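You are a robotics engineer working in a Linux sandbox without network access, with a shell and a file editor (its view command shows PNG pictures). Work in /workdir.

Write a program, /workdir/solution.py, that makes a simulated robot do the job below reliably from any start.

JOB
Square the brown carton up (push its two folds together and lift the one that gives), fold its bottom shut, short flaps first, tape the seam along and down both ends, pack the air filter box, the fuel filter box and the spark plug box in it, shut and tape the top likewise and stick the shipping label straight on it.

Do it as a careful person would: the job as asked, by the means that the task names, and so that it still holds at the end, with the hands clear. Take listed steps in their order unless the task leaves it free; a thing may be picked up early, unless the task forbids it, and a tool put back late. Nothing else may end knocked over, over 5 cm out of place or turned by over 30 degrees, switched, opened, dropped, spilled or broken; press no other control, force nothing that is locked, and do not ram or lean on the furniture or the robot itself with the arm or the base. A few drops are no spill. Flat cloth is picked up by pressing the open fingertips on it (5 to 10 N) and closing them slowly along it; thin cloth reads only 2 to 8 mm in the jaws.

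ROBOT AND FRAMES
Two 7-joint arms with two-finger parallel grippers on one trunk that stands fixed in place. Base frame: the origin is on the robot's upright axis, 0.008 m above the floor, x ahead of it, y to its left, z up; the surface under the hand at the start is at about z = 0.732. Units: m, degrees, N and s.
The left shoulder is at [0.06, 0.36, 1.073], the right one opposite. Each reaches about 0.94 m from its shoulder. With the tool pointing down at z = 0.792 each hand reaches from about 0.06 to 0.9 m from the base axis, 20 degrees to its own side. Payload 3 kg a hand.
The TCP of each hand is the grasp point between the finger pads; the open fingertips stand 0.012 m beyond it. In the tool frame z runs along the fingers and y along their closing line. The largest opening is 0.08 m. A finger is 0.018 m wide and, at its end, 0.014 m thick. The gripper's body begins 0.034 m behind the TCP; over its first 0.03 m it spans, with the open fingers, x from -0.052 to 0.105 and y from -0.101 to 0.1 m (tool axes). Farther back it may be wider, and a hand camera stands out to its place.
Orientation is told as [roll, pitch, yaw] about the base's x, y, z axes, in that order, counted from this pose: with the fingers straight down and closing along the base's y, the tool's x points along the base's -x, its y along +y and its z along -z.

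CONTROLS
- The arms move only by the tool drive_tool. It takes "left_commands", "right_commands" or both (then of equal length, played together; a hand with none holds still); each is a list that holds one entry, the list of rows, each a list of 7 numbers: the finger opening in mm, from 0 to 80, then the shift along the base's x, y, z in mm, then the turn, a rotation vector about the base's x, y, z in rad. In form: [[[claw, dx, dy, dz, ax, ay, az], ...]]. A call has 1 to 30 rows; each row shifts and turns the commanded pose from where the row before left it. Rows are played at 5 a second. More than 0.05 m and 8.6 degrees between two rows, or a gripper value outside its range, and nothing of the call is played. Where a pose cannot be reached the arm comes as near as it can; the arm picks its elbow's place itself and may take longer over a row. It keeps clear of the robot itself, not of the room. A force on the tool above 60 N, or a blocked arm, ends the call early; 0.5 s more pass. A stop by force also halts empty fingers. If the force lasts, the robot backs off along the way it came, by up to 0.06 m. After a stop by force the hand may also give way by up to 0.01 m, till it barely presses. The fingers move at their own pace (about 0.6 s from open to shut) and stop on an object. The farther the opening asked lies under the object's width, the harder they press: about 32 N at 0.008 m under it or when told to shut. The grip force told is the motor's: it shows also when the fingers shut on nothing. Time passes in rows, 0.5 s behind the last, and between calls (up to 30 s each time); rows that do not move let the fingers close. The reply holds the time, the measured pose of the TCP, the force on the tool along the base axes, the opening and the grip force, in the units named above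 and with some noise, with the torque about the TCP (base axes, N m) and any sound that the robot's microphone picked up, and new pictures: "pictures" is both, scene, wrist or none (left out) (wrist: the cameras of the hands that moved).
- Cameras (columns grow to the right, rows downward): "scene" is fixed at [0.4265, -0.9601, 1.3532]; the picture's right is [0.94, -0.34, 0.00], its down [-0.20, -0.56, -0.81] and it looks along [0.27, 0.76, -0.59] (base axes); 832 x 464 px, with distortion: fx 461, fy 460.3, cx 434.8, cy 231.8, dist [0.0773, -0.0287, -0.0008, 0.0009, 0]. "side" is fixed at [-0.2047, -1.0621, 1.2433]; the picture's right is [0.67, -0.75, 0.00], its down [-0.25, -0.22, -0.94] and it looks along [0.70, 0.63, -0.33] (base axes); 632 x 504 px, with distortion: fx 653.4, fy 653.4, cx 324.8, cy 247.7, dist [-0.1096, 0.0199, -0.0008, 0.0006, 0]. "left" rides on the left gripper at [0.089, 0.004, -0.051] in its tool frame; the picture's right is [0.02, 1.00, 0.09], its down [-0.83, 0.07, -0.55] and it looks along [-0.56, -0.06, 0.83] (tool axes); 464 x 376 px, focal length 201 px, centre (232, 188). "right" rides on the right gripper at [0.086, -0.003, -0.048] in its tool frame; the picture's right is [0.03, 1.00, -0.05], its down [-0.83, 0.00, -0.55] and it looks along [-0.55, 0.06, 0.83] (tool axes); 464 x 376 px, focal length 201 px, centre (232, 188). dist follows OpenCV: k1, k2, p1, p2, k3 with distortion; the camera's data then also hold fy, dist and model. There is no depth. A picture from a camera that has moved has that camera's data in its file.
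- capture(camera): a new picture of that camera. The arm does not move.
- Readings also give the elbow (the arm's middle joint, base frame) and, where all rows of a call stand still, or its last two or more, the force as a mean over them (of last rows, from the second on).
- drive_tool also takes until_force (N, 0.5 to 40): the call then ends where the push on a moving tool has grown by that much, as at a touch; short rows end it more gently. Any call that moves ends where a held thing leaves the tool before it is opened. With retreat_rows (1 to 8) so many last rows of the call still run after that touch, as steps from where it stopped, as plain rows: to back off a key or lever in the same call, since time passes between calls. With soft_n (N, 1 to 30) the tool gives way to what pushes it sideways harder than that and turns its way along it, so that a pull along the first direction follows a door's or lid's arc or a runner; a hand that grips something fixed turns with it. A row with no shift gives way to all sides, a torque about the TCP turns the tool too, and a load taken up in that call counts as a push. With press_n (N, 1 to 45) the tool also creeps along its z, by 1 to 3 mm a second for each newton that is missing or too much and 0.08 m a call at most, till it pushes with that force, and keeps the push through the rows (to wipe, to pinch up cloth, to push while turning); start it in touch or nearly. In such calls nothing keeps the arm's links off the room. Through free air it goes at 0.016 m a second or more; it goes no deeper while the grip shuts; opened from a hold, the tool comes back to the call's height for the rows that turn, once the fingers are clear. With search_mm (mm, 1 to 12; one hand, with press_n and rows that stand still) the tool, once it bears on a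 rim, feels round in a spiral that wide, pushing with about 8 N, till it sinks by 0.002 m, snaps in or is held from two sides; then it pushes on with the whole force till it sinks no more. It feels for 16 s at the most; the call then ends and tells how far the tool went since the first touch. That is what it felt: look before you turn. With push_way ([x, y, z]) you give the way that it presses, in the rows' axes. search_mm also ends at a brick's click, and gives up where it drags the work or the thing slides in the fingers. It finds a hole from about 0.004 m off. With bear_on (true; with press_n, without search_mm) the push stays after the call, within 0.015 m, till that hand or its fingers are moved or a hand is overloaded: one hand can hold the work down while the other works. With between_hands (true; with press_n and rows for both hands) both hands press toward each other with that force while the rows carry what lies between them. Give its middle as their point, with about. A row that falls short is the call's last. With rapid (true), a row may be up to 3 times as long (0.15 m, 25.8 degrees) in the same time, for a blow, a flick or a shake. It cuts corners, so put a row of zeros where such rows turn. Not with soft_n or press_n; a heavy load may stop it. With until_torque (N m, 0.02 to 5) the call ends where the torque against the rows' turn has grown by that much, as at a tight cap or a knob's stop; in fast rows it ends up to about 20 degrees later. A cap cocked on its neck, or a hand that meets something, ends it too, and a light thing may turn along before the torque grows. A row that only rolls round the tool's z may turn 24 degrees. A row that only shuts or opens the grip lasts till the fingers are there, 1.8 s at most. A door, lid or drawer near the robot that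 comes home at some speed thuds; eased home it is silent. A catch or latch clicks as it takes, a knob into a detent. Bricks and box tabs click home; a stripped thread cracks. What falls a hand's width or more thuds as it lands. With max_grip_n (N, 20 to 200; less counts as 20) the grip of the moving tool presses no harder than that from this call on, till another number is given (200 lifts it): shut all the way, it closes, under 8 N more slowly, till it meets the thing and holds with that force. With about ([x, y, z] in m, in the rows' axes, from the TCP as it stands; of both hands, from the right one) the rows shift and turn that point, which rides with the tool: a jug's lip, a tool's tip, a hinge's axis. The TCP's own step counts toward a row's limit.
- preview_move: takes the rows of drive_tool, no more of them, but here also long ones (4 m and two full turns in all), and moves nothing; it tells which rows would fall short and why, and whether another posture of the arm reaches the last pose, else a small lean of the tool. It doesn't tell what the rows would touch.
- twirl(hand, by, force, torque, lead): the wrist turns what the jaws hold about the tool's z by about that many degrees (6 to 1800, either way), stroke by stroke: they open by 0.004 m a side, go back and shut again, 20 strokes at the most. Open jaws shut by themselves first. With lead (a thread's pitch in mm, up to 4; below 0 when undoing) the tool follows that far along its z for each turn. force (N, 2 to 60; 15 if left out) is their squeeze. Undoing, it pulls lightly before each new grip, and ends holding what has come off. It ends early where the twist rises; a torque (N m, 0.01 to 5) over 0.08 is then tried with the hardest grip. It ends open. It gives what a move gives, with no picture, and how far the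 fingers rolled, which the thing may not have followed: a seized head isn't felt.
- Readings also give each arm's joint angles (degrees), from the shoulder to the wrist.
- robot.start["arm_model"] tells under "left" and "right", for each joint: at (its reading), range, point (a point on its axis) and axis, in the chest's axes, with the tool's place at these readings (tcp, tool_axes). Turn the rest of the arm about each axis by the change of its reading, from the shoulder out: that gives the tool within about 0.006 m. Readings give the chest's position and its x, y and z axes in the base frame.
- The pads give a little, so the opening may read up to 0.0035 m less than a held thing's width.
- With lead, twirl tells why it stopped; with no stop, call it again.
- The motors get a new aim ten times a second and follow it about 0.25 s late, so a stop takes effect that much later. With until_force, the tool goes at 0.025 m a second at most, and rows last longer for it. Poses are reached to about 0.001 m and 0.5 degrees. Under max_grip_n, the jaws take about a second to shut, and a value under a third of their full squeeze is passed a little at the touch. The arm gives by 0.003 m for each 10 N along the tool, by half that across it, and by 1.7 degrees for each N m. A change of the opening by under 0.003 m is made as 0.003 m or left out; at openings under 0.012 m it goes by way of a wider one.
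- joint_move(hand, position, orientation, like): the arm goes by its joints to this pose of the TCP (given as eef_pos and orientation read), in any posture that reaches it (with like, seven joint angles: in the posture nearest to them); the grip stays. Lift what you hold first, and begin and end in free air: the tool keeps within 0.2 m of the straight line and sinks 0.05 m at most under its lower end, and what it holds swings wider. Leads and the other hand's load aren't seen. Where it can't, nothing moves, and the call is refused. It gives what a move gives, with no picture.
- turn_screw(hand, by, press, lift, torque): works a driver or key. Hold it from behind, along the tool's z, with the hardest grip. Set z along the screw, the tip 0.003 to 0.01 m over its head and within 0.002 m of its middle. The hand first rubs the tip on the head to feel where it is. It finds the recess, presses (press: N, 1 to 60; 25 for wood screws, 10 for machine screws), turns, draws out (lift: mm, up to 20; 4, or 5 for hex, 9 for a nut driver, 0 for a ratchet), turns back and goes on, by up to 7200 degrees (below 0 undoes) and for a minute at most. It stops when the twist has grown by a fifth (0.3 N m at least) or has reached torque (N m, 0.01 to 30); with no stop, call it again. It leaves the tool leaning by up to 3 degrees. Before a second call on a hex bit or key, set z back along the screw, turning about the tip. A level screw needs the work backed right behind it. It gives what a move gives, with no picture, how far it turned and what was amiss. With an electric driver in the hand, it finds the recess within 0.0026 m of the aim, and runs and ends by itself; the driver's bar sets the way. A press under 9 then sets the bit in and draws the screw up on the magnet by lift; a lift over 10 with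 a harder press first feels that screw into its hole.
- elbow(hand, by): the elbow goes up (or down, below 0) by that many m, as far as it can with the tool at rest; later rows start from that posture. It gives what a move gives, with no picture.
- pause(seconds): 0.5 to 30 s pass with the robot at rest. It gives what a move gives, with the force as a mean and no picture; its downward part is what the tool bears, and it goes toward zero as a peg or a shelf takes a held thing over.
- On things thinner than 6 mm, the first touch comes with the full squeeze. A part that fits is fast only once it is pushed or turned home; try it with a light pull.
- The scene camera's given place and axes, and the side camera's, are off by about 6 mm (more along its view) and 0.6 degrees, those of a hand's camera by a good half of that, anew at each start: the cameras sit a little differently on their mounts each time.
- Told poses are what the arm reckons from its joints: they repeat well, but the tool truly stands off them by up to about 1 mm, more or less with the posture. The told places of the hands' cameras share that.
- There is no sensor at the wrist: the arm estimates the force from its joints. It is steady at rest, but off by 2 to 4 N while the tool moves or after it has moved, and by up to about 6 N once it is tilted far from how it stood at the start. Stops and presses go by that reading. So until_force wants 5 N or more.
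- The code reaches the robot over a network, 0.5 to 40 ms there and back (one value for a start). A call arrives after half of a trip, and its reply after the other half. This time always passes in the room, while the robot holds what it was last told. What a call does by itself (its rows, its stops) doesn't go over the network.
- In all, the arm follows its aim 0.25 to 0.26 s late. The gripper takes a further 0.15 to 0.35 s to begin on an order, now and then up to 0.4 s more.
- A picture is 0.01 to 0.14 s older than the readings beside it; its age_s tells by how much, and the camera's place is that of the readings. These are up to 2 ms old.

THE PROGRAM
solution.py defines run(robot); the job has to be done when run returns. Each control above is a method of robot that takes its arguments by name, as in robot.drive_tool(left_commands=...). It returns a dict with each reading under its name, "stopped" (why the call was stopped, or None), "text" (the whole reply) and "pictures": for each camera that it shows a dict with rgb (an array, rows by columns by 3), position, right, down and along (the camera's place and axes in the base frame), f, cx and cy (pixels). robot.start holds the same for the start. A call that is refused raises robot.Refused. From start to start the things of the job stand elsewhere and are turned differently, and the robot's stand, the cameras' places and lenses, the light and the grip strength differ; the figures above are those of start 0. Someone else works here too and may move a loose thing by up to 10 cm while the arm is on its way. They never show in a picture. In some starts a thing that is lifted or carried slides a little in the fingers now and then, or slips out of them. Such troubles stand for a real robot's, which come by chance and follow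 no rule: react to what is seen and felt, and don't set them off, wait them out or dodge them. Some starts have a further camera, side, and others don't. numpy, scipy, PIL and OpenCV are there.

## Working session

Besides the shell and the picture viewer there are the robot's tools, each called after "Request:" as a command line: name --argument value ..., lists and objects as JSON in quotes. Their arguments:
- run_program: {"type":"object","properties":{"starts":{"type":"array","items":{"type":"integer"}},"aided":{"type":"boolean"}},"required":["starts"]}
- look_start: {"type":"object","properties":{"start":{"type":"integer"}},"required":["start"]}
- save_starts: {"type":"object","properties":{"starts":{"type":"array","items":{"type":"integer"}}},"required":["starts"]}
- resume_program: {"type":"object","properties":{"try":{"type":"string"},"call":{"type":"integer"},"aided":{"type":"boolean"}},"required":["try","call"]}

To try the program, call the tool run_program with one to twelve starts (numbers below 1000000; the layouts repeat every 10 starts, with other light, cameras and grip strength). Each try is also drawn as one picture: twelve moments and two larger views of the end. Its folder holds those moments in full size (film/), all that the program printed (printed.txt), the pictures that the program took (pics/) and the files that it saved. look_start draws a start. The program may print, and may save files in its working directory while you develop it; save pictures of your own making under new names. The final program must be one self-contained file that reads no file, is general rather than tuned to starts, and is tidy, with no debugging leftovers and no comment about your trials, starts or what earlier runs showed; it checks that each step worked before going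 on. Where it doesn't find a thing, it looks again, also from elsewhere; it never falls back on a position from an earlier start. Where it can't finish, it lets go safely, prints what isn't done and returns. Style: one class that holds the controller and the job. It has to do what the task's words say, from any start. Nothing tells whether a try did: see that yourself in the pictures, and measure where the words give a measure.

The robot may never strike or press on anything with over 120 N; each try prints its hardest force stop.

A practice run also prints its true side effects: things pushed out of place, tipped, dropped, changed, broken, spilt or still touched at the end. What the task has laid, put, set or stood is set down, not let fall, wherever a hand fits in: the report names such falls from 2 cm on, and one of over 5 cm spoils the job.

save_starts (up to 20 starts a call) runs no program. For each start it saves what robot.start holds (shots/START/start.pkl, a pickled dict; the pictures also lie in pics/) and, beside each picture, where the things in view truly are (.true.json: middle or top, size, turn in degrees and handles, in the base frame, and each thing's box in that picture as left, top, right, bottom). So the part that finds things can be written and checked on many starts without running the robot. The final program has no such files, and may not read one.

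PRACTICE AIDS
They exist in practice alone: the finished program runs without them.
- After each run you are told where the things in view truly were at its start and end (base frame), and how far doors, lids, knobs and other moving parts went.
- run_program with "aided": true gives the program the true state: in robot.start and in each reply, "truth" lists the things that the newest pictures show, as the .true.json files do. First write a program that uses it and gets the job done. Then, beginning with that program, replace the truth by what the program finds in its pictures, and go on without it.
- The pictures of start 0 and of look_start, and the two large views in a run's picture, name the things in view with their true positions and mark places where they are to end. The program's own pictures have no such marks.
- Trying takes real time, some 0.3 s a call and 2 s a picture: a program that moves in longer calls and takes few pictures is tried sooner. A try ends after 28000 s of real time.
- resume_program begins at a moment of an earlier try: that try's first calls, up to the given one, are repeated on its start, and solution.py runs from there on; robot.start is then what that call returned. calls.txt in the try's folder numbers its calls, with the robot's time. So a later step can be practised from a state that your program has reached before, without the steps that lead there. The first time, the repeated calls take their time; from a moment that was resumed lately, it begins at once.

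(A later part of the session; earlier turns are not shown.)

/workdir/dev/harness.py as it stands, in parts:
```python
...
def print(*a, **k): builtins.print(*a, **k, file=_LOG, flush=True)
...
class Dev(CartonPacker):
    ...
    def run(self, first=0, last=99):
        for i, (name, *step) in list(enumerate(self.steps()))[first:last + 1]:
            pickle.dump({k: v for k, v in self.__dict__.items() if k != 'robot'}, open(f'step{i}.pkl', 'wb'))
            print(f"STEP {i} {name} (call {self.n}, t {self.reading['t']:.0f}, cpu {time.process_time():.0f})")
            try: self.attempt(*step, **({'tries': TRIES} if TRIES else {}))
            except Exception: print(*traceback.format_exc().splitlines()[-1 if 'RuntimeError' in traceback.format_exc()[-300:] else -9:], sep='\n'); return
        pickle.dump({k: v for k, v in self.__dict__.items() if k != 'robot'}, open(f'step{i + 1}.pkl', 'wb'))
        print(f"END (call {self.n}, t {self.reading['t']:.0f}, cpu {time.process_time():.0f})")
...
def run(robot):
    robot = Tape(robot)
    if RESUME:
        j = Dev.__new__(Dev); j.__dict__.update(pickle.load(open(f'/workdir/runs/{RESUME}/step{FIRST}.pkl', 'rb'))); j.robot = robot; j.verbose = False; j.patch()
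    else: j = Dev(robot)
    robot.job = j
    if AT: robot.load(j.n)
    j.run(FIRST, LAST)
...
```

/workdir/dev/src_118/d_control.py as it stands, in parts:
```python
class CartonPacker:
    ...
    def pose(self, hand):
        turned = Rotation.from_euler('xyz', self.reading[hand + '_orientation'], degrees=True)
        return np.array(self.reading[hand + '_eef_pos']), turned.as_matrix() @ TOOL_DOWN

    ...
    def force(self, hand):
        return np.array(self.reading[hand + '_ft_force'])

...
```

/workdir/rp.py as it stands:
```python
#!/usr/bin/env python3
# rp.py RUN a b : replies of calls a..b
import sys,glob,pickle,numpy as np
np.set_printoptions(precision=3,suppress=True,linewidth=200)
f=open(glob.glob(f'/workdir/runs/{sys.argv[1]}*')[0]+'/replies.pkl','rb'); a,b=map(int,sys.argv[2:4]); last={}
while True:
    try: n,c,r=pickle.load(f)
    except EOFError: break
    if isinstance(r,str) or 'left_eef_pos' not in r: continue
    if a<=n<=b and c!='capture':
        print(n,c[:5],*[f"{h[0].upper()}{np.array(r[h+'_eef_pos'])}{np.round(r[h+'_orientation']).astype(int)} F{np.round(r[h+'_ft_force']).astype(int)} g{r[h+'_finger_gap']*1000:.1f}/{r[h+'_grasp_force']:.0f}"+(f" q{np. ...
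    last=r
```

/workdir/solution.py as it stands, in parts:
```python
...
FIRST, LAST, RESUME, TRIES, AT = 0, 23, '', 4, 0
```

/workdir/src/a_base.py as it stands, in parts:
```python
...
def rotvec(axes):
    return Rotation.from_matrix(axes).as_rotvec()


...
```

View /workdir/pics/o.png

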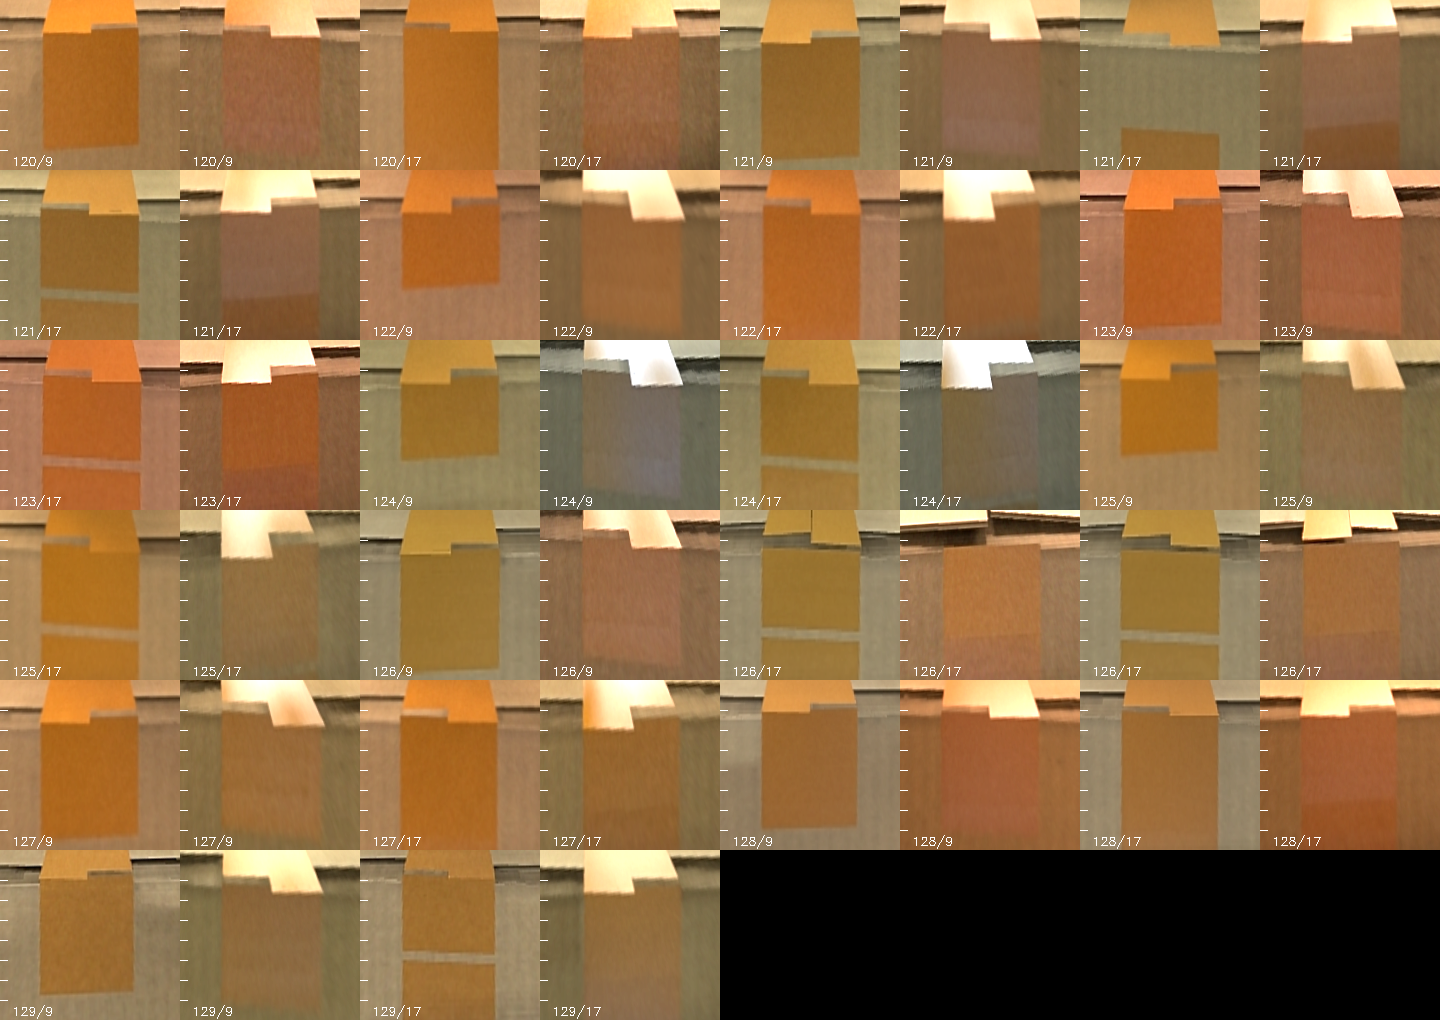

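```bash
cd /workdir && cat tp.py tw.py dev/x6.py; ./rp.py 123_start121 522 560 | cut -c1-230
```

```text
#!/usr/bin/env python3
# tp.py RUN... : taping passes: roller (x,rise,slope) from the told pose, force in carton axes, gap, sounds
exec(open('/workdir/dev/off.py').read())
import os,re
for run in sys.argv[1:]:
    R=replies(run); d=glob.glob(f'/workdir/runs/{run}*')[0]; L=open(d+'/log.txt').read()
    for m in list(re.finditer(r'\[(\d+)\] grip v.*\] (\S+)\n',L))[:int(os.environ.get('K',2))]:
        n0=int(m[1]); step=int(re.findall(r'STEP (\d+)',L[:m.start()])[-1]); j=state(run,step); sw=float(m[2])
        p=np.array(re.findall(r'carton v\[.*?\] \[.*?\] \[(.*?)\]',L[:m.start()])[-1].split(),float); lid=level_frame(*p,j.table+j.middle+LID); out=[]; last=None
        for n in range(n0+6,n0+45):
            r=R.get(n)
            if not isinstance(r,dict) or 'right_eef_pos' not in r: continue
            j.reading=r; g=within(inverse(lid),within(j.pose('right'),inverse(gun_grip(8-sw)))); c=(g[0]+g[1]@GUN_ROLLER)*1000
            if c[2]>60 and out and c[0]<0 or abs(c[1])>80: break
            if last is not None and np.abs(c-last).max()<0.3: continue
            last=c; F=j.force('right')@lid[1]; h=''.join(w.strip()[0].upper() for l in r['text'].splitlines() if 'heard' in l for w in l[6:].split(','))
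            out.append(f"({c[0]:.0f},{c[2]:.0f},{np.degrees(np.arctan2(-g[1][2,0],g[1][0,0])):.0f})F{F[0]:.0f},{F[2]+4:.0f}g{j.gap('right')*1e4-220:.0f}{h}")
        print(run,step,f"grip {r['right_grasp_force']:.0f} swing {sw}:",*out)
#!/usr/bin/env python3
# tw.py RUN[:STATE_RUN]... : rectified near and far walls after each taping -> pics/o.png
exec(open('/workdir/dev/off.py').read())
import re
ims=[]
for run in sys.argv[1:]:
    d=glob.glob(f'/workdir/runs/{run}*')[0]; L=open(d+'/log.txt').read()
    for m in re.finditer(r'carton v\[(\d+), (\d+)\] \[.*?\] \[(.*?)\].*\n(STEP 1[08]|tape_seam: the tape d|END)',L):
        step=int(re.findall(r'STEP (\d+)',L[:m.start()])[-1])
        if step not in (9,17): continue
        j=state(run,step); o,A=level_frame(*np.array(m[3].split(),float),j.table+j.middle+LID)
        for n,x in zip((m[1],m[2]),(-ON_END,ON_END)):
            v=vw(j,n); z,y=np.meshgrid(np.arange(0.015,-0.07,-0.0005),np.arange(-0.045,0.045,0.0005),indexing='ij')
            im=sample(v['rgb'],project(v,o+np.dstack([0*y+x,y,z])@A.T)); im=np.clip(im*(120/im.mean()),0,255).astype(np.uint8); im[30::20,:8]=255
            cv2.putText(im,f"{d.split('start')[1]}/{step}",(12,165),0,0.4,(255,255,255)); ims.append(im)
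save('o',sheet(ims,min(len(ims),8)))
_mv = Dev.move
def move(self, paths, *a, **k):
    h0 = len(self.heard)
    r = _mv(self, paths, *a, **k)
    if getattr(self, 'taping', 0) and 'right' in paths and 'right' in self.held:
        lid = shifted(self.frames['carton'], (self.middle + LID) * Z); F = self.force('right') @ lid[1]; M = np.array(self.reading['right_ft_torque']) @ lid[1][:, 1]
        g = within(inverse(lid), within(self.pose('right'), inverse(self.held['right'][1]))); c = (g[0] + g[1] @ GUN_ROLLER) * 1000; out = ''
        tcp = (self.pose('right')[0] - lid[0]) @ lid[1]; gap = self.gap('right')
        t = [t for t in self.call('capture', camera='right')['truth'] if 'gun' in t['name']]
        if t:
            H, C = ((np.array(p) - lid[0]) @ lid[1] for p in (t[0]['handles'][0], t[0]['centre'])); d = C - H
            s = np.degrees(np.arctan2(-d[2], d[0])) + 10.36; A = np.array([cos(s), d[1] / 0.094, -sin(s)]); N = np.array([sin(s), 0, cos(s)]); R = (H + 0.2342 * A - 0.0328 * N) * 1000
            out = f'true ({R[0]:.0f},{R[2]:.0f},{s:.0f}) y{R[1]:.0f} grip {(tcp - H) @ A * 1000:.0f}'
        print(f"[{self.n}] told ({c[0]:.0f},{c[2]:.0f},{np.degrees(np.arctan2(-g[1][2,0],g[1][0,0])):.0f}) {out} F{F[0]:.0f},{F[2] + 4:.0f} M{M:.2f} g{gap * 1e4 - 220:.0f}", self.heard[h0:].replace('heard: ', ''))
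    return r
Dev.move = move
_lt = Dev.lay_tape
def lay_tape(self):
    self.taping = 1
    try: _lt(self)
    finally: self.taping = 0
Dev.lay_tape = lay_tape
522 joint L[ 0.575 -0.107  0.944][  0   0 -11] F[ 0 -1  2] g79.8/0 R[ 0.835 -0.156  1.107][   1   82 -100] F[ 0  2 -5] g22.1/55 
523 drive L[ 0.575 -0.107  0.911][  0   0 -11] F[-1 -1  2] g79.8/0 
524 drive L[ 0.576 -0.109  0.86 ][  0   0 -11] F[-4  2 24] g78.4/0 
527 drive R[ 0.815 -0.152  0.991][ 33  81 -68] F[ 0  2 -6] g22.1/55 
528 drive R[ 0.796 -0.148  0.992][ 33  81 -68] F[ 3  2 -4] g22.1/55 
529 drive  heard: rip
530 drive R[ 0.797 -0.149  0.992][ 30  81 -71] F[ 7  1 -3] g22.1/55 
531 drive R[ 0.796 -0.148  1.036][ 23  81 -78] F[ 4  1 -1] g22.1/55  heard: rip
532 drive R[ 0.787 -0.146  1.058][   1   82 -100] F[-1  3 -5] g22.1/55 
533 drive R[ 0.787 -0.146  1.05 ][   1   82 -100] F[-1  2 -5] g22.1/55 
534 drive R[ 0.723 -0.134  1.044][ -37   80 -137] F[ 0  1 -5] g22.1/55  heard: snap
535 drive L[0.612 0.089 0.91 ][  0   0 -11] F[-1  1  0] g79.8/0 
536 drive R[ 0.481 -0.089  1.002][ 83  40 -21] F[ 0  0 -4] g22.1/55 
537 joint L[0.725 0.037 0.918][ 0 26 80] F[0 0 0] g79.8/0 
538 drive L[ 0.702 -0.081  0.887][ 0 26 79] F[-1  1  1] g79.8/0 
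539 drive L[ 0.703 -0.08   0.863][ 0 26 79] F[-8  5 20] g79.5/0 R[ 0.48  -0.088  1.002][ 83  40 -21] F[-2  0 -4] g22.1/55 
540 drive R[ 0.418 -0.077  1.003][ 83  40 -21] F[ 0  1 -5] g22.1/55 
541 drive R[ 0.4   -0.074  0.992][ 83  40 -21] F[ 0  1 -4] g22.1/55 
542 drive R[ 0.412 -0.075  0.987][ 84  39 -21] F[-1  1 -5] g22.1/55 
543 drive 
544 drive 
545 drive  heard: rip
546 drive 
547 drive 
548 drive R[ 0.413 -0.075  0.964][ 86  27 -19] F[-3  2 13] g22.7/55 
549 drive R[ 0.435 -0.078  0.981][ 84  41 -20] F[-4  4 20] g25.5/55  heard: rip
550 drive R[ 0.452 -0.082  0.993][ 82  47 -21] F[-5  4 24] g25.8/55 
551 drive R[ 0.471 -0.085  1.003][ 81  52 -22] F[-5  1 32] g26.0/55  heard: rip
552 drive R[ 0.489 -0.088  1.011][ 79  58 -24] F[-5  2 37] g26.6/54 
553 drive R[ 0.509 -0.091  1.019][ 76  63 -26] F[-7  2 47] g27.2/55 
554 drive R[ 0.436 -0.079  0.994][ 80  53 -23] F[ 2  1 17] g28.3/55  heard: rip, rip
555 drive L[0.7   0.123 0.922][ 0 26 79] F[ 0 -1  1] g79.8/0 
556 drive R[ 0.434 -0.08   1.066][ 76  59 -27] F[ 0  1 -5] g22.1/55 
557 drive R[ 0.651 -0.655  1.065][ 12 -12   6] F[ 0  0 -4] g22.1/55  heard: snap
558 drive R[ 0.633 -0.751  1.065][ 0 -8 13] F[ 0  0 -5] g22.1/55 
559 drive R[ 0.632 -0.751  0.804][ 0 -8 13] F[-1 -1 -6] g22.1/55 
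560 drive R[ 0.633 -0.751  0.774][ 0 -8 13] F[-1 -1 -5] g22.1/54 
```

```bash
cd /workdir && K=6 ./tp.py 123_start121 123_start126 123_start125 | cut -c1-900
```

```text
123_start121 9 grip 55 swing -0.1: (147,-46,85)F-0,-2g1 (127,-45,85)F2,-2g1 (127,-45,85)F4,-1g1R (127,-45,86)F6,-1g1 (126,-2,86)F5,-0g1R (103,23,90)F-1,-1g1R (103,16,90)F-1,-0g1 (102,13,90)F-1,0g1 (102,12,90)F-0,6g1 (17,11,96)F2,11g1RR (17,11,96)F1,12g1R (-46,12,38)F2,9g-2RRR (-46,12,38)F2,8g-2 (-118,5,40)F-5,4g-2RR (-136,-7,40)F-1,-2g1 (-124,-13,40)F-4,-1g1R (-123,-12,39)F-5,-2g1 (-123,-40,39)F-6,0g1RR (-123,-43,48)F-3,-1g1S (-158,-46,60)F-1,-2g1 (-158,-46,60)F-1,-1g1 (-158,47,60)F-1,-1g1
123_start121 17 grip 55 swing 0.1: (147,-42,85)F-1,-2g1 (128,-41,85)F2,0g1 (128,-41,85)F4,0g1R (128,-40,85)F6,1g1 (122,4,87)F3,3g1R (103,28,90)F-1,-1g1 (103,20,90)F-1,-1g1 (19,18,96)F-0,-1g1S (19,18,96)F-0,-1g1 (-58,12,40)F-0,0g1 (-58,12,40)F-2,-0g1 (-122,12,40)F-1,-1g1 (-141,2,40)F-0,0g1 (-126,-2,39)F-1,-1g1 (-123,0,38)F-2,-1g1 (-121,2,37)F-1,-1g1 (-118,5,36)F-0,-1g1R (-113,10,34)F-1,-1g1 (-109,14,32)F-2,-1g1 (-99,4,27)F-3,17g7 (-109,-12,42)F-4,24g35R (-107,-11,47)F-5,28g38 (-103,-10,53)F-5,36g40R (-100,-9,58)F-5,41g46 (-99,-8,64)F-7,51g52 (-141,-20,54)F2,21g63RR (-162,44,60)F-0,-1g1
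123_start121 17 grip 55 swing 0.1: (128,-42,85)F3,-0g1 (128,-42,85)F5,-0g1R (124,2,86)F5,3g1RR (101,27,90)F-0,-0g1 (101,19,90)F0,-0g1 (19,17,96)F0,-0g1S (19,17,96)F-0,-1g1 (-56,12,40)F-1,1g-2 (-56,12,40)F-1,2g-2 (-57,12,40)F-1,1g-2 (-122,10,40)F-1,-0g1 (-140,-0,40)F-1,0g1 (-125,-3,39)F-1,0g1 (-123,-1,39)F-3,1g1 (-123,-0,38)F-5,1g1R (-121,2,37)F-8,2g1R (-116,6,35)F-7,1g1 (-112,0,30)F-36,44g4 (-114,-6,35)F-0,-1g1 (-120,18,34)F0,-1g1 (-119,18,34)F-0,-1g1
123_start121 17 grip 55 swing 0.0: (129,-42,85)F4,-1g1R (129,-42,85)F5,-0g1 (124,2,86)F3,3g1RR (102,27,90)F-1,-1g1 (102,18,90)F-1,-1g1 (18,17,96)F0,-1g1S (18,16,96)F0,-1g1 (-58,11,40)F-0,1g-2R (-59,11,40)F-1,-1g1 (-124,10,40)F-2,-2g1 (-143,-0,40)F-1,-0g1 (-127,-4,39)F-1,-2g1 (-125,-1,38)F-1,-2g1 (-122,1,37)F-1,-2g1 (-121,3,36)F-1,-2g1 (-116,7,34)F-1,-2g1 (-112,12,32)F-1,-2g1 (-108,17,30)F-1,-2g1 (-103,23,28)F-1,-2g1 (-99,27,26)F-1,-2g1 (-95,32,24)F0,-2g1 (-91,37,22)F-0,-0g1 (-88,42,21)F-1,-0g1 (-85,49,18)F-0,-1g1 (-83,54,16)F1,-3g1
123_start121 17 grip 55 swing -0.0: (127,-45,85)F3,-1g1R (127,-45,85)F5,-0g1 (126,-2,85)F5,2g1R (101,24,90)F-0,-0g1R (100,16,90)F0,1g1 (17,14,96)F0,-1g1 (17,14,96)F-0,-1g1 (-55,11,39)F1,5g-2SRR (-124,8,41)F1,-2g1R (-141,-2,40)F-1,0g1 (-126,-5,39)F-1,-1g1 (-124,-3,38)F-1,0g1R (-123,-2,37)F-4,2g1 (-124,-31,38)F-4,-0g1R (-128,-36,48)F-0,-1g1 (-127,-36,54)F-0,-1g1 (-130,-36,60)F-5,-2g1S (-162,-40,60)F2,-0g1 (-162,-40,60)F1,0g1 (-162,43,60)F0,-0g1
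123_start126 9 grip 26 swing 0.5: (146,-47,85)F3,-2g0 (126,-47,85)F6,-2g0 (125,-47,85)F7,-3g0R (122,-47,86)F8,-2g3 (119,-46,87)F8,-2g6 (118,-3,88)F8,-4g6R (101,22,90)F5,-1g0 (100,14,90)F4,-0g0 (100,11,90)F3,-0g0 (100,11,90)F4,7g0R (15,11,96)F7,10g0RRR (14,11,97)F5,9g0 (-50,8,38)F5,8g3RRR (-50,8,39)F6,7g3 (-50,8,39)F5,6g3 (-115,7,39)F5,6g3RR (-136,-7,40)F5,0g0 (-125,-13,40)F-1,0g0 (-123,-12,39)F-1,-0g3R (-120,-9,38)F-2,-1g6 (-119,-8,38)F-2,-0g9 (-118,-36,37)F0,1g9R (-123,-43,48)F2,-2g9 (-123,-43,54)F2,-1g9 (-124,-43,60)F3,-2g9 (-125,-43,66)F0,-2g9S (-160,-47,60)F5,-0g9 (-160,46,60)F3,-2g6
123_start126 17 grip 26 swing 0.5: (147,-44,85)F4,1g0 (125,-44,85)F6,-0g0 (124,-43,86)F7,-1g0R (122,-43,87)F7,-1g3 (119,-43,87)F7,-1g6 (116,1,88)F7,-2g6R (101,26,90)F5,-1g0 (101,18,90)F3,-0g0 (18,16,96)F5,-2g0 (17,17,96)F5,5g0SR (-54,14,39)F5,8g0RRR (-55,14,39)F4,8g0 (-122,10,40)F5,-2g0RR (-142,-1,40)F5,1g0 (-126,-4,39)F4,-2g0 (-126,-4,39)F1,0g0R (-125,-2,38)F0,1g0 (-122,1,37)F0,0g3 (-122,-29,37)F1,1g6R (-127,-35,48)F3,-3g6 (-127,-35,54)F3,-1g6 (-127,-34,60)F3,-2g6S (-162,-38,60)F5,-1g6 (-161,-39,60)F4,-1g6 (-163,43,60)F4,-1g3
123_start126 17 grip 26 swing 0.7: (126,-45,85)F8,-1g0 (125,-45,86)F9,-1g0R (123,-44,86)F9,-0g3 (121,-44,87)F8,-0g3 (118,-1,88)F8,-1g3R (102,25,90)F5,-2g0 (102,17,90)F4,0g0 (102,15,90)F5,6g0R (17,15,96)F7,7g0RR (-51,12,39)F5,7g3RRR (-51,12,39)F5,6g3 (-118,9,40)F3,-2g0RR (-138,-3,40)F5,0g0 (-124,-8,40)F1,-0g0 (-123,-6,39)F0,-1g0 (-121,-4,38)F-0,-1g3R (-119,-2,37)F0,-1g6 (-115,2,35)F1,-1g12 (-114,-26,35)F-1,0g16R (-124,-36,48)F4,-2g16 (-124,-36,54)F5,-1g16 (-124,-37,60)F3,-2g12 (-124,-36,66)F1,-2g9S (-162,-41,60)F4,1g9 (-159,-41,60)F4,0g9 (-160,43,60)F5,-1g6
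123_start125 9 grip 43 swing 0.3: (148,-44,85)F4,-1g1 (128,-45,85)F5,-1g1R (128,-44,85)F7,-1g1 (127,-1,85)F6,1g1R (104,25,90)F3,0g1 (103,17,90)F2,1g1 (103,14,90)F1,-0g1 (103,12,90)F1,3g1R (102,12,90)F2,9g1 (17,12,96)F6,13g1RR (17,12,97)F4,11g1 (-45,12,38)F2,10g-2RRRR (-109,11,38)F5,10g-2RR (-132,-5,40)F3,-0g1 (-131,-7,40)F2,-0g1 (-125,-7,39)F3,-0g1 (-124,-6,38)F1,-2g1 (-124,-5,38)F-1,-2g1R (-121,-2,36)F-5,-0g1 (-121,-30,36)F-4,1g1R (-129,-40,48)F2,1g1 (-130,-41,54)F2,-1g1 (-130,-40,60)F1,1g1 (-130,-40,66)F2,-1g1S (-166,-45,61)F2,0g1 (-166,-45,61)F2,-0g1 (-164,49,60)F4,1g1
123_start125 17 grip 42 swing 0.4: (146,-42,85)F3,0g1 (127,-42,85)F4,-1g1 (126,-42,86)F9,-0g1 (122,2,87)F5,3g1RR (101,26,90)F4,-1g1 (102,19,90)F2,-0g1 (102,16,90)F1,-0g1 (102,12,90)F0,0g1 (101,11,90)F0,4g1 (15,11,96)F3,8g1RR (15,11,97)F3,9g1 (-44,11,38)F3,9g-2RRR (-45,11,38)F3,10g-2 (-55,27,40)F1,-0g1 (-54,27,40)F1,0g1
123_start125 17 grip 42 swing 0.4: (128,-44,85)F5,2g1R (128,-44,85)F7,1g1 (125,1,86)F5,2g1RR (103,25,90)F1,0g1 (102,17,90)F3,-2g1 (102,14,90)F3,-0g1 (102,11,90)F2,1g1 (101,10,90)F2,4g1 (16,10,96)F4,7g1RR (-44,10,38)F3,9g-2RRR (-44,10,38)F2,10g-2 (-55,27,40)F2,0g1 (-53,27,40)F3,0g1 (-52,28,40)F3,0g1
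123_start125 17 grip 42 swing -10.6: (129,-45,85)F6,1g-2R (128,-45,85)F8,1g-2 (124,-2,86)F4,-0g-2R (101,25,90)F1,-2g-2 (101,17,90)F2,-1g-2 (101,14,90)F3,-0g-2 (101,11,90)F1,0g-2 (101,10,90)F1,6g-2R (17,10,96)F4,7g-2RR (16,10,96)F4,8g-2 (-46,10,38)F2,9g-2RRR (-47,10,39)F4,8g-2 (-115,8,39)F-3,5g-2RR (-135,-8,40)F2,0g-2 (-123,-12,40)F-3,2g-2 (-122,-11,39)F-4,2g-2R (-121,-11,39)F-4,0g-2 (-120,-9,38)F-5,-1g-2 (-119,-37,38)F-4,1g-2R (-121,-42,48)F-0,0g-2S (-157,-46,60)F0,-2g-2 (-158,-47,60)F1,0g-2 (-157,42,60)F3,-1g-2
```

```bash
cd /workdir && cat dev/off.py; cat build.sh; cat dev/harness.py
```

```text
import glob,pickle,json,sys,time,types
exec(''.join(open(f).read() for f in sorted(glob.glob('/workdir/src/*.py'))))
np.set_printoptions(precision=3,suppress=True,linewidth=170)
def save(n,im): cv2.imwrite(f'/workdir/pics/{n}.png',np.ascontiguousarray(im[...,::-1]))
def packer(s=0): return CartonPacker(types.SimpleNamespace(start=pickle.load(open(f'/workdir/shots/{s}/start.pkl','rb'))))
def draw(view,boxes,colour,im=None,k=2):
    im=cv2.resize(view['rgb'],None,fx=k,fy=k,interpolation=cv2.INTER_CUBIC) if im is None else im
    for b in boxes:
        for a,c in EDGES:
            P=b[0]+np.array([a,c])*b[2]@b[1].T
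            if ((P-view['camera'][0])@view['camera'][1][:,2]).min()>0.01:
                p=((project(view,P)+0.5)*k-0.5).round().astype(int); cv2.line(im,p[0].tolist(),p[1].tolist(),(255,0,255),1)
    if colour:
        for p in outline_matches(view,boxes,colour,3)[2]: cv2.circle(im,((p+0.5)*k-0.5).round().astype(int).tolist(),1,(0,255,0),-1)
    return im
def sheet(ims,cols):
    ims=list(ims)+[0*ims[0]]*(-len(ims)%cols); return np.vstack([np.hstack(ims[i:i+cols]) for i in range(0,len(ims),cols)])
T=pickle.load(open('/workdir/dev/truth.pkl','rb'))
def old_views(s):
    j=packer(s); V=[]
    for h in HANDS:
        p0=j.robot.start['pictures'][h]; j.mount[h]=within(inverse(j.pose(h)),(p0['position'],aim(p0['along'],p0['right'])))
        p=pickle.load(open(f'/workdir/runs/003_start{s}/{h[0]}.pkl','rb')); told=(p['position'],aim(p['along'],p['right']))
        V.append(j.developed(dict(p,hand=h,told=told,tool=within(told,inverse(j.mount[h])),gap=0.08,other=np.radians([-60,-20,0,90,0,90,0]))))
    j.table=T[s]['brown carton']['foot_top_z'][0]
    return j,V
def true_pose(th,n):
    t=th.get({'carton':'brown carton','gun':'red tape gun','label':'shipping label','board':'leaflet'}.get(n,n))
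    return t and [*(t['handles'][0] if n=='gun' else t['centre'])[:2],t['yaw']+90*(n in('label','board'))]
def state(run,step):
    j=CartonPacker.__new__(CartonPacker); j.dir=glob.glob(f'/workdir/runs/{run}*')[0]; j.__dict__.update(pickle.load(open(f'{j.dir}/step{step}.pkl','rb'))); j.forms.update({n:j.forms[n][:1] for n in GOODS}); j.__dict__.setdefault('clinging',set()); return j
def vw(j,n): return j.developed(pickle.load(open(f'{j.dir}/v{n}.pkl','rb')))
def replies(run):
    f=open(glob.glob(f'/workdir/runs/{run}*')[0]+'/replies.pkl','rb'); R={}
    while True:
        try: n,c,r=pickle.load(f); R[n]=r
        except EOFError: return R
#!/bin/sh
# build.sh            -> clean solution.py
# build.sh FIRST LAST [RUN|-] [TRIES] [extra.py] -> with the dev harness
cd /workdir; cat src/*.py > solution.py
if [ -n "$1" ]; then
  R=""; [ -n "$3" ] && [ "$3" != "-" ] && R=$(basename $(ls -d runs/$3* | head -1))
  cat dev/harness.py $5 >> solution.py
  echo "FIRST, LAST, RESUME, TRIES, AT = $1, $2, '$R', ${4:-0}, ${AT:-0}" >> solution.py
  [ -n "$R" ] && python3 -c "import pickle;print('$R call',pickle.load(open('runs/$R/step$1.pkl','rb'))['n'])"
fi
python3 -m py_compile solution.py


# ================= development harness
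import pickle, os, time, builtins, traceback
np.set_printoptions(precision=4, suppress=True, linewidth=170)
_LOG = open('log.txt', 'w')
def print(*a, **k): builtins.print(*a, **k, file=_LOG, flush=True)
TRUE_NAMES = {'gun': 'red tape gun', 'label': 'shipping label', 'feeder': 'shipping label', 'board': 'leaflet'}
def true_carton(T):
    t = {k[13:]: v for k, v in T.items() if k.startswith('brown')}
    th = [t[k]['now'] if k != 'back wall' else 180 - t[k]['now'] for k in ('left wall', 'right wall', 'back wall') if k in t]
    th = th[0] if th else 90.
    s, h, e = 0.075 * cos(th), 0.075 * sin(th), 0.0017
    mid = dict(front=np.array([-s, 0, -h - e]), back=np.array([s, 0, h + e]), right=np.array([0.11 + e, 0, 0]), left=np.array([-0.11 - e, 0, 0]))
    A, B = [], []
    for k, v in t.items():
        w = k.split()
        if k == '': A.append(mid['front']); B.append(v['centre'])
        elif w[-1] == 'wall': A += [mid[w[0]], mid[w[0]] - 0.05 * Y]; B += [v['centre'], np.array(v['centre']) + 0.05 * np.array(v['axis'])]
        elif w[-1] == 'flap': A.append(mid[w[0]] + Y * (1 if w[1] == 'top' else -1) * (0.0505 if w[0] in ('front', 'back') else 0.047)); B.append(v['pivot'])
    if len(A) < 4: return None
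    A, B = np.array(A), np.array(B)
    R = Rotation.align_vectors(B - B.mean(0), A - A.mean(0))[0].as_matrix(); C = B.mean(0) - R @ A.mean(0)
    return C, R, th, {k: v for k, v in t.items() if 'flap' in k}, C + R @ mid['front']
class Dev(CartonPacker):
    n = 0; truth = {}; verbose = False; stale = True
    def call(self, control, **a):
        self.n += 1
        try: r = super().call(control, **a)
        except RuntimeError as e: self.n -= 1; print(f'   [{self.n}] {str(e)[:170]}'); raise
        if control == 'capture':
            self.truth = {**({} if self.stale else self.truth), **{t['name']: t for t in r.get('truth') or ()}}; self.stale = False
            return r
        ex = [l[:150] for l in r['text'].split('\n') if not l.startswith(('t:', 'left_', 'right_', 'chest', 'stops so far', 'stopped', 'heard: rip', 'right joints allow', 'left joints allow', 'hardest press'))]
        f = max(np.linalg.norm(self.force(h)) for h in HANDS)
        if ex or f > 35 or r['stopped'] and 'until_force' not in a: print(f'   [{self.n}] {control} F{f:.0f}', (r['stopped'] or '')[:110], ex)
        if self.verbose: self.tell()
        return r
    def tell(self, tag=''):
        F = self.frames['carton']
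        print(f'   [{self.n}]', tag, *[f"{h[0].upper()} {(within(inverse(F), self.pose(h))[0] * 1000).round(1)} F{(self.force(h) @ F[1]).round(1)} g{self.gap(h) * 1000:.0f}" for h in HANDS])
    def picture(self, hand):
        v = super().picture(hand); v['n'] = self.n
        pickle.dump({k: x for k, x in v.items() if k not in ('smooth', 'tones', 'free')}, open(f'v{self.n}.pkl', 'wb'))
        return v
    def peek(self, tag='', cam='scene'):
        self.stale = True; p = self.call('capture', camera=cam)['pictures'][cam]; pickle.dump(p, open(f'p{self.n}.pkl', 'wb'))
        print(f'   [{self.n}] peek', tag, self.versus('carton')); self.stale = True
    def versus(self, name):
        if name not in self.frames: return ''
        F = self.frames[name]
        if name == 'carton':
            t = true_carton(self.truth)
            if not t: return ''
            C, R, th, flaps, front = t; out = f'true th {th:.1f} at {((C if self.middle else front) - F[0]) @ F[1] * 1000 // 0.1 / 10} yaw {wrap(heading(R[:, 0]) - place_of(F)[2], 0, 180):.1f}'
            if self.middle:
                up = [v for v in flaps.values() if v['pivot'][2] > C[2]]
                out += f' tilt {np.degrees(np.arccos(min(abs(R[2, 1]), 1))):.1f} flaps ' + str([next((round(v['now']) for v in up if (np.array(v['pivot']) - C) @ F[1] @ d > 0.05), None) for d in (-Y, X, Y, -X)])
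            return out
        t = self.truth.get(TRUE_NAMES.get(name, name))
        if not t: return ''
        p = np.array(t['handles'][0] if name == 'gun' else t['centre'])
        return f"true at {(p - F[0]) @ F[1] * 1000 // 0.1 / 10} yaw {wrap(t['yaw'] + 90 * (name in ('label', 'feeder', 'board')) - place_of(F)[2], 0, 180):.1f}" + (f" scale {max(t['size']) / GOODS[name][0]:.3f} tilt {t.get('tilt')}" if name in GOODS else '')
    def locate(self, name, views, *a, **k):
        FITS.clear(); ok = super().locate(name, views, *a, **k); self.stale = True
        print(f"  [{self.n}] {name[:6]} v{[v['n'] for v in views]} {FITS}", *((np.round(place_of(self.frames[name]), 3), np.round(self.forms[name], 2 if name in GOODS else 1), self.versus(name)) if ok else ['NOT FOUND']))
        return ok
    def run(self, first=0, last=99):
        for i, (name, *step) in list(enumerate(self.steps()))[first:last + 1]:
            pickle.dump({k: v for k, v in self.__dict__.items() if k != 'robot'}, open(f'step{i}.pkl', 'wb'))
            print(f"STEP {i} {name} (call {self.n}, t {self.reading['t']:.0f}, cpu {time.process_time():.0f})")
            try: self.attempt(*step, **({'tries': TRIES} if TRIES else {}))
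            except Exception: print(*traceback.format_exc().splitlines()[-1 if 'RuntimeError' in traceback.format_exc()[-300:] else -9:], sep='\n'); return
        pickle.dump({k: v for k, v in self.__dict__.items() if k != 'robot'}, open(f'step{i + 1}.pkl', 'wb'))
        print(f"END (call {self.n}, t {self.reading['t']:.0f}, cpu {time.process_time():.0f})")
FITS = []; _fit = fit_outline
def fit_outline(*a, **k):
    r = _fit(*a, **k); FITS.append(round(float(r[1]), 2)); return r
class Tape:
    """Records the replies; with AT, first plays those of the earlier run up to that call."""
    def __init__(self, robot):
        self.robot, self.start, self.Refused, self.out, self.old = robot, robot.start, robot.Refused, open('replies.pkl', 'wb'), []
    def load(self, n):
        f = open(f'/workdir/runs/{RESUME}/replies.pkl', 'rb')
        while True:
            try: e = pickle.load(f)
            except EOFError: break
            if n < e[0] <= AT: self.old.append(e)
    def __getattr__(self, control):
        def call(**a):
            if self.old:
                _, c, r = self.old.pop(0); assert c == control, (self.job.n, c, control)
            else:
                try: r = getattr(self.robot, control)(**a)
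                except self.Refused as e: r = str(e)
            pickle.dump((self.job.n, control, r), self.out); self.out.flush()
            if isinstance(r, str): raise self.Refused(r)
            return r
        return call
def run(robot):
    robot = Tape(robot)
    if RESUME:
        j = Dev.__new__(Dev); j.__dict__.update(pickle.load(open(f'/workdir/runs/{RESUME}/step{FIRST}.pkl', 'rb'))); j.robot = robot; j.verbose = False; j.patch()
    else: j = Dev(robot)
    robot.job = j
    if AT: robot.load(j.n)
    j.run(FIRST, LAST)
_cg = Dev.check_gun_grip
def check_grip(self, view, hand='right'):
    views = [view]
    FITS.clear(); a = self.held[hand][1]
    try: _cg(self, view)
    finally: b = self.held[hand][1]; print(f"  [{self.n}] grip v{[v['n'] for v in views]} {FITS}", ((b[0] - a[0]) * 1000).round(1), np.degrees(rotvec(b[1] @ a[1].T))[1].round(1))
Dev.check_gun_grip = check_grip
def goods(self):
    self.stale = True; self.call('capture', camera='scene'); self.call('capture', camera='left'); self.call('capture', camera='right'); F = self.frames['carton']
    print('   goods', self.versus('carton'), *[f"\n     {n[:3]} {((np.array(t['centre']) - F[0]) @ F[1] * 1000).round()} yaw {wrap(t['yaw'] - place_of(F)[2], 0, 90):.0f} tilt {t.get('tilt')}" for n in GOODS for t in [self.truth.get(n)] if t])
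Dev.goods = goods
def patch(self):
    self.__dict__.setdefault('stances', dict.fromkeys(self.forms, 0)); self.__dict__.setdefault('flaws', [])
    if 'feeder' not in self.forms:
        for d in (self.frames, self.boxes): d['feeder'] = d.pop('label')
        self.forms['feeder'] = []; self.stances['feeder'] = 0
Dev.patch = patch
def confirm_carton(self):
    V = [self.picture(hand) for hand in HANDS]; share, _, values = self.fit('carton', V, place_of(self.frames['carton']))
    print(f"  [{self.n}] confirm {share:.2f} {apart(self.resting('carton', values[:3]), self.frames['carton']) * 1000:.0f}")
    if share < 0.3 or apart(self.resting('carton', values[:3]), self.frames['carton']) > 0.015:
        self.find('carton')
        raise RuntimeError('the carton is not where it was')
Dev.confirm_carton = confirm_carton
def let_go(self, hand, opening):
    n = self.held[hand][0]
    if n in GOODS: print(f"  [{self.n}] release {n[:3]} {GOODS[n][1] * self.forms[n][0] * 1000:.1f} gap {self.gap(hand) * 1000:.1f} F {self.reading[hand + '_grasp_force']:.1f}")
    CartonPacker.let_go(self, hand, opening)
Dev.let_go = let_go
def patch(self):
    self.__dict__.setdefault('clinging', set())
Dev.patch = patch
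def drag(self, name, goal, *a):
    print(f"  [{self.n}] drag {name[:3]} to", np.round(place_of(goal), 3)); return CartonPacker.drag(self, name, goal, *a)
Dev.drag = drag
```

```bash
cd /workdir && cat > dev/replay.py <<'EOF'
# python3 dev/replay.py RUN FIRST LAST AT [hook.py]: plays recorded replies offline through the current src
import sys,os,glob,types,tempfile
os.chdir(tempfile.mkdtemp())
run_,FIRST,LAST,AT=sys.argv[1],*map(int,sys.argv[2:5])
exec(''.join(open(f).read() for f in sorted(glob.glob(os.environ.get('SRC','/workdir/src')+'/*.py')))+open('/workdir/dev/harness.py').read())
_LOG=sys.stdout
for h in sys.argv[5:]: exec(open('/workdir/'+h).read())
RESUME=os.path.basename(glob.glob(f'/workdir/runs/{run_}*')[0]); TRIES=4
class Stop(BaseException): pass
class Dummy:
    start=None
    class Refused(Exception): pass
    def __getattr__(self,n): raise Stop
try: run(Dummy())
except Stop: pass
EOF
cat > dev/h1.py <<'EOF'
_m=Dev.move
def move(self,paths,*a,**k):
    r=_m(self,paths,*a,**k)
    h='right'; print('   ',self.n,list(paths),((self.pose(h)[0]-self.aimed[h][0])*1000).round(1),np.degrees(rotvec(self.pose(h)[1]@self.aimed[h][1].T)).round(2),self.force(h).round(0))
    return r
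Dev.move=move
EOF
cp -r src dev/src_123; python3 dev/replay.py 123_start121 17 17 536 dev/h1.py | cut -c1-150; python3 dev/replay.py 123_start121 9 9 999 dev/h1.py | cut -c1-150 | head -45
```

```text
STEP 17 taping the top (call 491, t 1080, cpu 1)
  [497] gun v[495, 497] [0.97] [ 0.587 -0.762 13.557] [] true at [ 0.9 -1.  29.4] yaw 0.4
  [499] gun v[499] [1.0] [ 0.589 -0.761 13.591] [] true at [-1.4 -1.7 29.4] yaw 0.4
    500 ['right'] [-0.1 -0.4 -0.3] [-0.17 -0.14 -0.22] [-0. -1. -0.]
    501 ['right'] [-0.3 -0.4  0.1] [-0.17 -0.14 -0.22] [-2. -1.  1.]
    503 ['right'] [-0.2 -0.3  0.1] [-0.19 -0.05 -0.22] [-1. -2. -0.]
    504 ['right'] [-0.4  0.1 -0.3] [-0.19 -0.05 -0.22] [-1. -2. -1.]
    505 ['right'] [-0.3  0.1 -0.3] [-0.19 -0.05 -0.22] [-1. -2. -1.]
    506 ['right'] [-0.2  0.  -0.4] [-0.19 -0.05 -0.22] [-1. -2. -1.]
  [507] gun v[507] [0.99] [ 0.589 -0.761 13.538] [] true at [-1.6 -1.9 29.4] yaw 0.5
    508 ['right'] [ 0.1 -0.1  0. ] [-0.19 -0.05 -0.17] [-1. -2. -0.]
    509 ['right'] [-0.4 -0.6  0.6] [-0.17 -0.14 -0.17] [-2. -1.  0.]
    510 ['right'] [-0.6 -0.3  0.6] [-0.1  -0.02  0.05] [-3. -2.  0.]
    511 ['right'] [-0.   0.6 -0.2] [0.1  0.02 0.08] [-1. -1. -4.]
    513 ['right'] [ 0.3  0.1 -0.4] [0.1  0.02 0.08] [ 0. -1. -4.]
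    515 ['right'] [1.1 1.  2.3] [-0.27 -0.43  0.16] [-1.  2. -4.]
  [519] carton v[517, 519] [0.87] [  0.654  -0.122 -10.576] [91.6 54.2 87.7 53.6 90. ] true th 88.1 at [ 1.5 -0.4 52.3] yaw 0.0 tilt 0.0 flaps [53, 89
  [521] grip v[521] [0.94, 0.94, 0.94, 0.95, 0.93, 0.93, 0.94, 0.95, 0.94, 0.93, 0.94, 0.94, 0.45, 0.47, 0.45, 0.52] [-0.1  0.  -0.2] 0.1
    523 ['left'] [0.6 0.6 2.1] [-0.12 -0.09  0.14] [-1.  2. -4.]
    524 ['left'] [0.4 0.3 2.4] [-0.12 -0.11  0.14] [-1.  2. -5.]
  [526] confirm 0.89 4
    527 ['right'] [0.1 0.1 2.3] [ 0.1  -0.04  0.03] [-0.  2. -6.]
    528 ['right'] [2.  0.2 3.2] [-0.18 -1.07  0.07] [ 3.  2. -4.]
    529 ['right'] [ 2.6 -0.4  2.9] [-0.34 -1.85  0.09] [ 4.  1. -4.]
    530 ['right'] [ 3.1 -0.9  3.8] [-0.52 -2.57  0.21] [ 7.  1. -3.]
    531 ['right'] [1.8 0.1 5. ] [-0.24 -1.33  0.32] [ 4.  1. -1.]
    532 ['right'] [1.1 0.8 2.8] [ 0.02 -0.17 -0.21] [-1.  3. -5.]
    533 ['right'] [0.9 0.6 2.6] [ 0.02 -0.18 -0.21] [-1.  2. -5.]
   [534] drive_tool F24  ['heard: snap']
    534 ['right'] [0.6 1.2 3. ] [ 0.04 -0.16  0.27] [-0.  1. -5.]
    535 ['left'] [1.3 1.1 2.2] [ 0.01 -0.05  0.16] [-0.  1. -5.]
    536 ['right'] [1.4 0.7 2.3] [-0.04  0.29  0.22] [-0.  0. -4.]
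STEP 9 taping the bottom (call 242, t 559, cpu 1)
  [248] gun v[246, 248] [0.96] [ 0.587 -0.762 13.883] [] true at [ 0.4 -1.1 29.4] yaw 0.1
  [250] gun v[250] [1.0] [ 0.588 -0.761 13.69 ] [] true at [-0.2 -2.2 29.4] yaw 0.3
    251 ['right'] [ 0.4 -0.2  0.4] [-0.22  0.05 -0.02] [-1. -0. -0.]
    252 ['right'] [-0.3  0.6 -0.2] [-0.12  0.07 -0.  ] [-1. -1. -1.]
    254 ['right'] [-0.  -0.1  0.2] [-0.22  0.05 -0.02] [-1. -1.  0.]
    255 ['right'] [-0.6 -0.  -1.1] [-0.12  0.07 -0.  ] [ 0. -1. -2.]
    256 ['right'] [-0.6 -0.1 -0.1] [-0.12  0.07 -0.  ] [ 0. -1. -1.]
    257 ['right'] [-0.7  0.1 -0.2] [-0.12  0.07 -0.  ] [ 0. -2. -1.]
  [258] gun v[258] [0.96] [ 0.589 -0.761 13.689] [] true at [-1.5 -1.8 29.4] yaw 0.3
    259 ['right'] [-0.1  0.5 -0.1] [ 0.12 -0.07  0.03] [-1. -0. -2.]
    260 ['right'] [ 0.2 -0.2  0.7] [ 0.12 -0.07  0.13] [-1. -1.  0.]
    261 ['right'] [-0.   0.1  0.3] [ 0.02 -0.1   0.21] [ 0. -1.  0.]
    262 ['right'] [-0.2 -0.4 -0.5] [-0.1   0.39  0.11] [-0. -1. -5.]
    264 ['right'] [-0.7 -0.2 -0.1] [ 0.05 -0.19  0.11] [-2. -3. -4.]
    266 ['right'] [ 0.2 -0.2 -1.3] [-0.23 -0.32 -0.2 ] [-0.  1. -4.]
  [270] carton v[268, 270] [0.91] [ 0.65  -0.124 -6.868] [88.5 53.7 88.1 51.8 90. ] true th 88.0 at [  0.9   0.2 126.4] yaw 0.2 tilt 0.0 flaps [53, 91
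  [272] grip v[272] [0.95, 0.95, 0.95, 0.95, 0.95, 0.5, 0.5, 0.5, 0.95, 0.95, 0.95, 0.95, 0.54, 0.52, 0.52, 0.54] [0.6 0.  0.4] -0.1
    274 ['left'] [ 0.3 -0.2 -1.4] [0.02 0.18 0.26] [-1.  1. -4.]
    275 ['left'] [-0.2 -0.1 -1.1] [0.02 0.17 0.26] [-1.  1. -4.]
  [277] confirm 0.64 2
    278 ['right'] [ 0.5  0.5 -1.7] [-0.14  0.15 -0.09] [-0.  2. -6.]
    279 ['right'] [ 1.1 -0.6 -0.8] [-0.06 -1.06  0.17] [ 3.  2. -6.]
    280 ['right'] [ 2.1 -1.4 -0.8] [-0.24 -1.7  -0.11] [ 4.  1. -5.]
    281 ['right'] [ 3.5 -1.6 -0.6] [-0.43 -2.27 -0.2 ] [ 6.  1. -5.]
    282 ['right'] [ 2.8 -1.7  0.1] [-0.48 -2.15 -0.21] [ 5.  0. -4.]
    283 ['right'] [ 1.2 -0.2 -1.2] [-0.1  -0.22  0.08] [-1.  2. -5.]
    284 ['right'] [ 0.8 -0.3 -0.6] [-0.21 -0.25 -0.01] [-1.  2. -4.]
    285 ['right'] [ 0.4 -0.1 -0.6] [-0.11 -0.26  0.09] [-0.  3. -4.]
    286 ['right'] [ 0.7 -0.6  1.2] [0.02 0.01 0.07] [0. 2. 2.]
    287 ['right'] [ 1.  -0.1  4.2] [-0.06  0.14  0.16] [0. 2. 7.]
    288 ['right'] [0.6 0.5 3.7] [ 0.25  0.14 -0.18] [2. 2. 7.]
    289 ['left'] [1.  0.4 3.4] [ 0.26  0.43 -0.1 ] [1. 1. 8.]
    290 ['right'] [ 1.3 -0.3  2.4] [-0.09 -2.3  -0.15] [2. 2. 5.]
    292 ['left'] [ 1.1 -0.2  2.4] [-0.09 -2.3  -0.15] [1. 1. 4.]
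    293 ['left'] [ 1.  -0.4  2.4] [-0.17 -2.27 -0.19] [2. 1. 4.]
    294 ['right'] [-1.4  1.2  0.3] [-0.08  0.11 -0.09] [-5.  1. -0.]
    295 ['right'] [-0.2  0.2 -1.2] [-0.03 -0.01 -0.05] [-0.  1. -6.]
    296 ['right'] [-1.3  0.5 -2.1] [ 0.06  0.79 -0.08] [-4.  3. -5.]
    297 ['right'] [-1.8  0.8 -2.4] [-0.19  1.28 -0.23] [-5.  3. -6.]
    298 ['right'] [-2.1  0.8 -1.5] [-0.26  1.09 -0.13] [-5.  3. -4.]
   [299] drive_tool F18  ['heard: snap']
    299 ['right'] [ 0.3 -0.  -1.4] [0.05 0.12 0.09] [-3.  2. -5.]
    300 ['right'] [ 0.3 -0.1 -1.5] [-0.05 -0.32  0.07] [-1.  2. -6.]
    301 ['left'] [ 0.8 -0.2 -1.1] [-0.08  0.01  0.03] [-0.  1. -5.]
```

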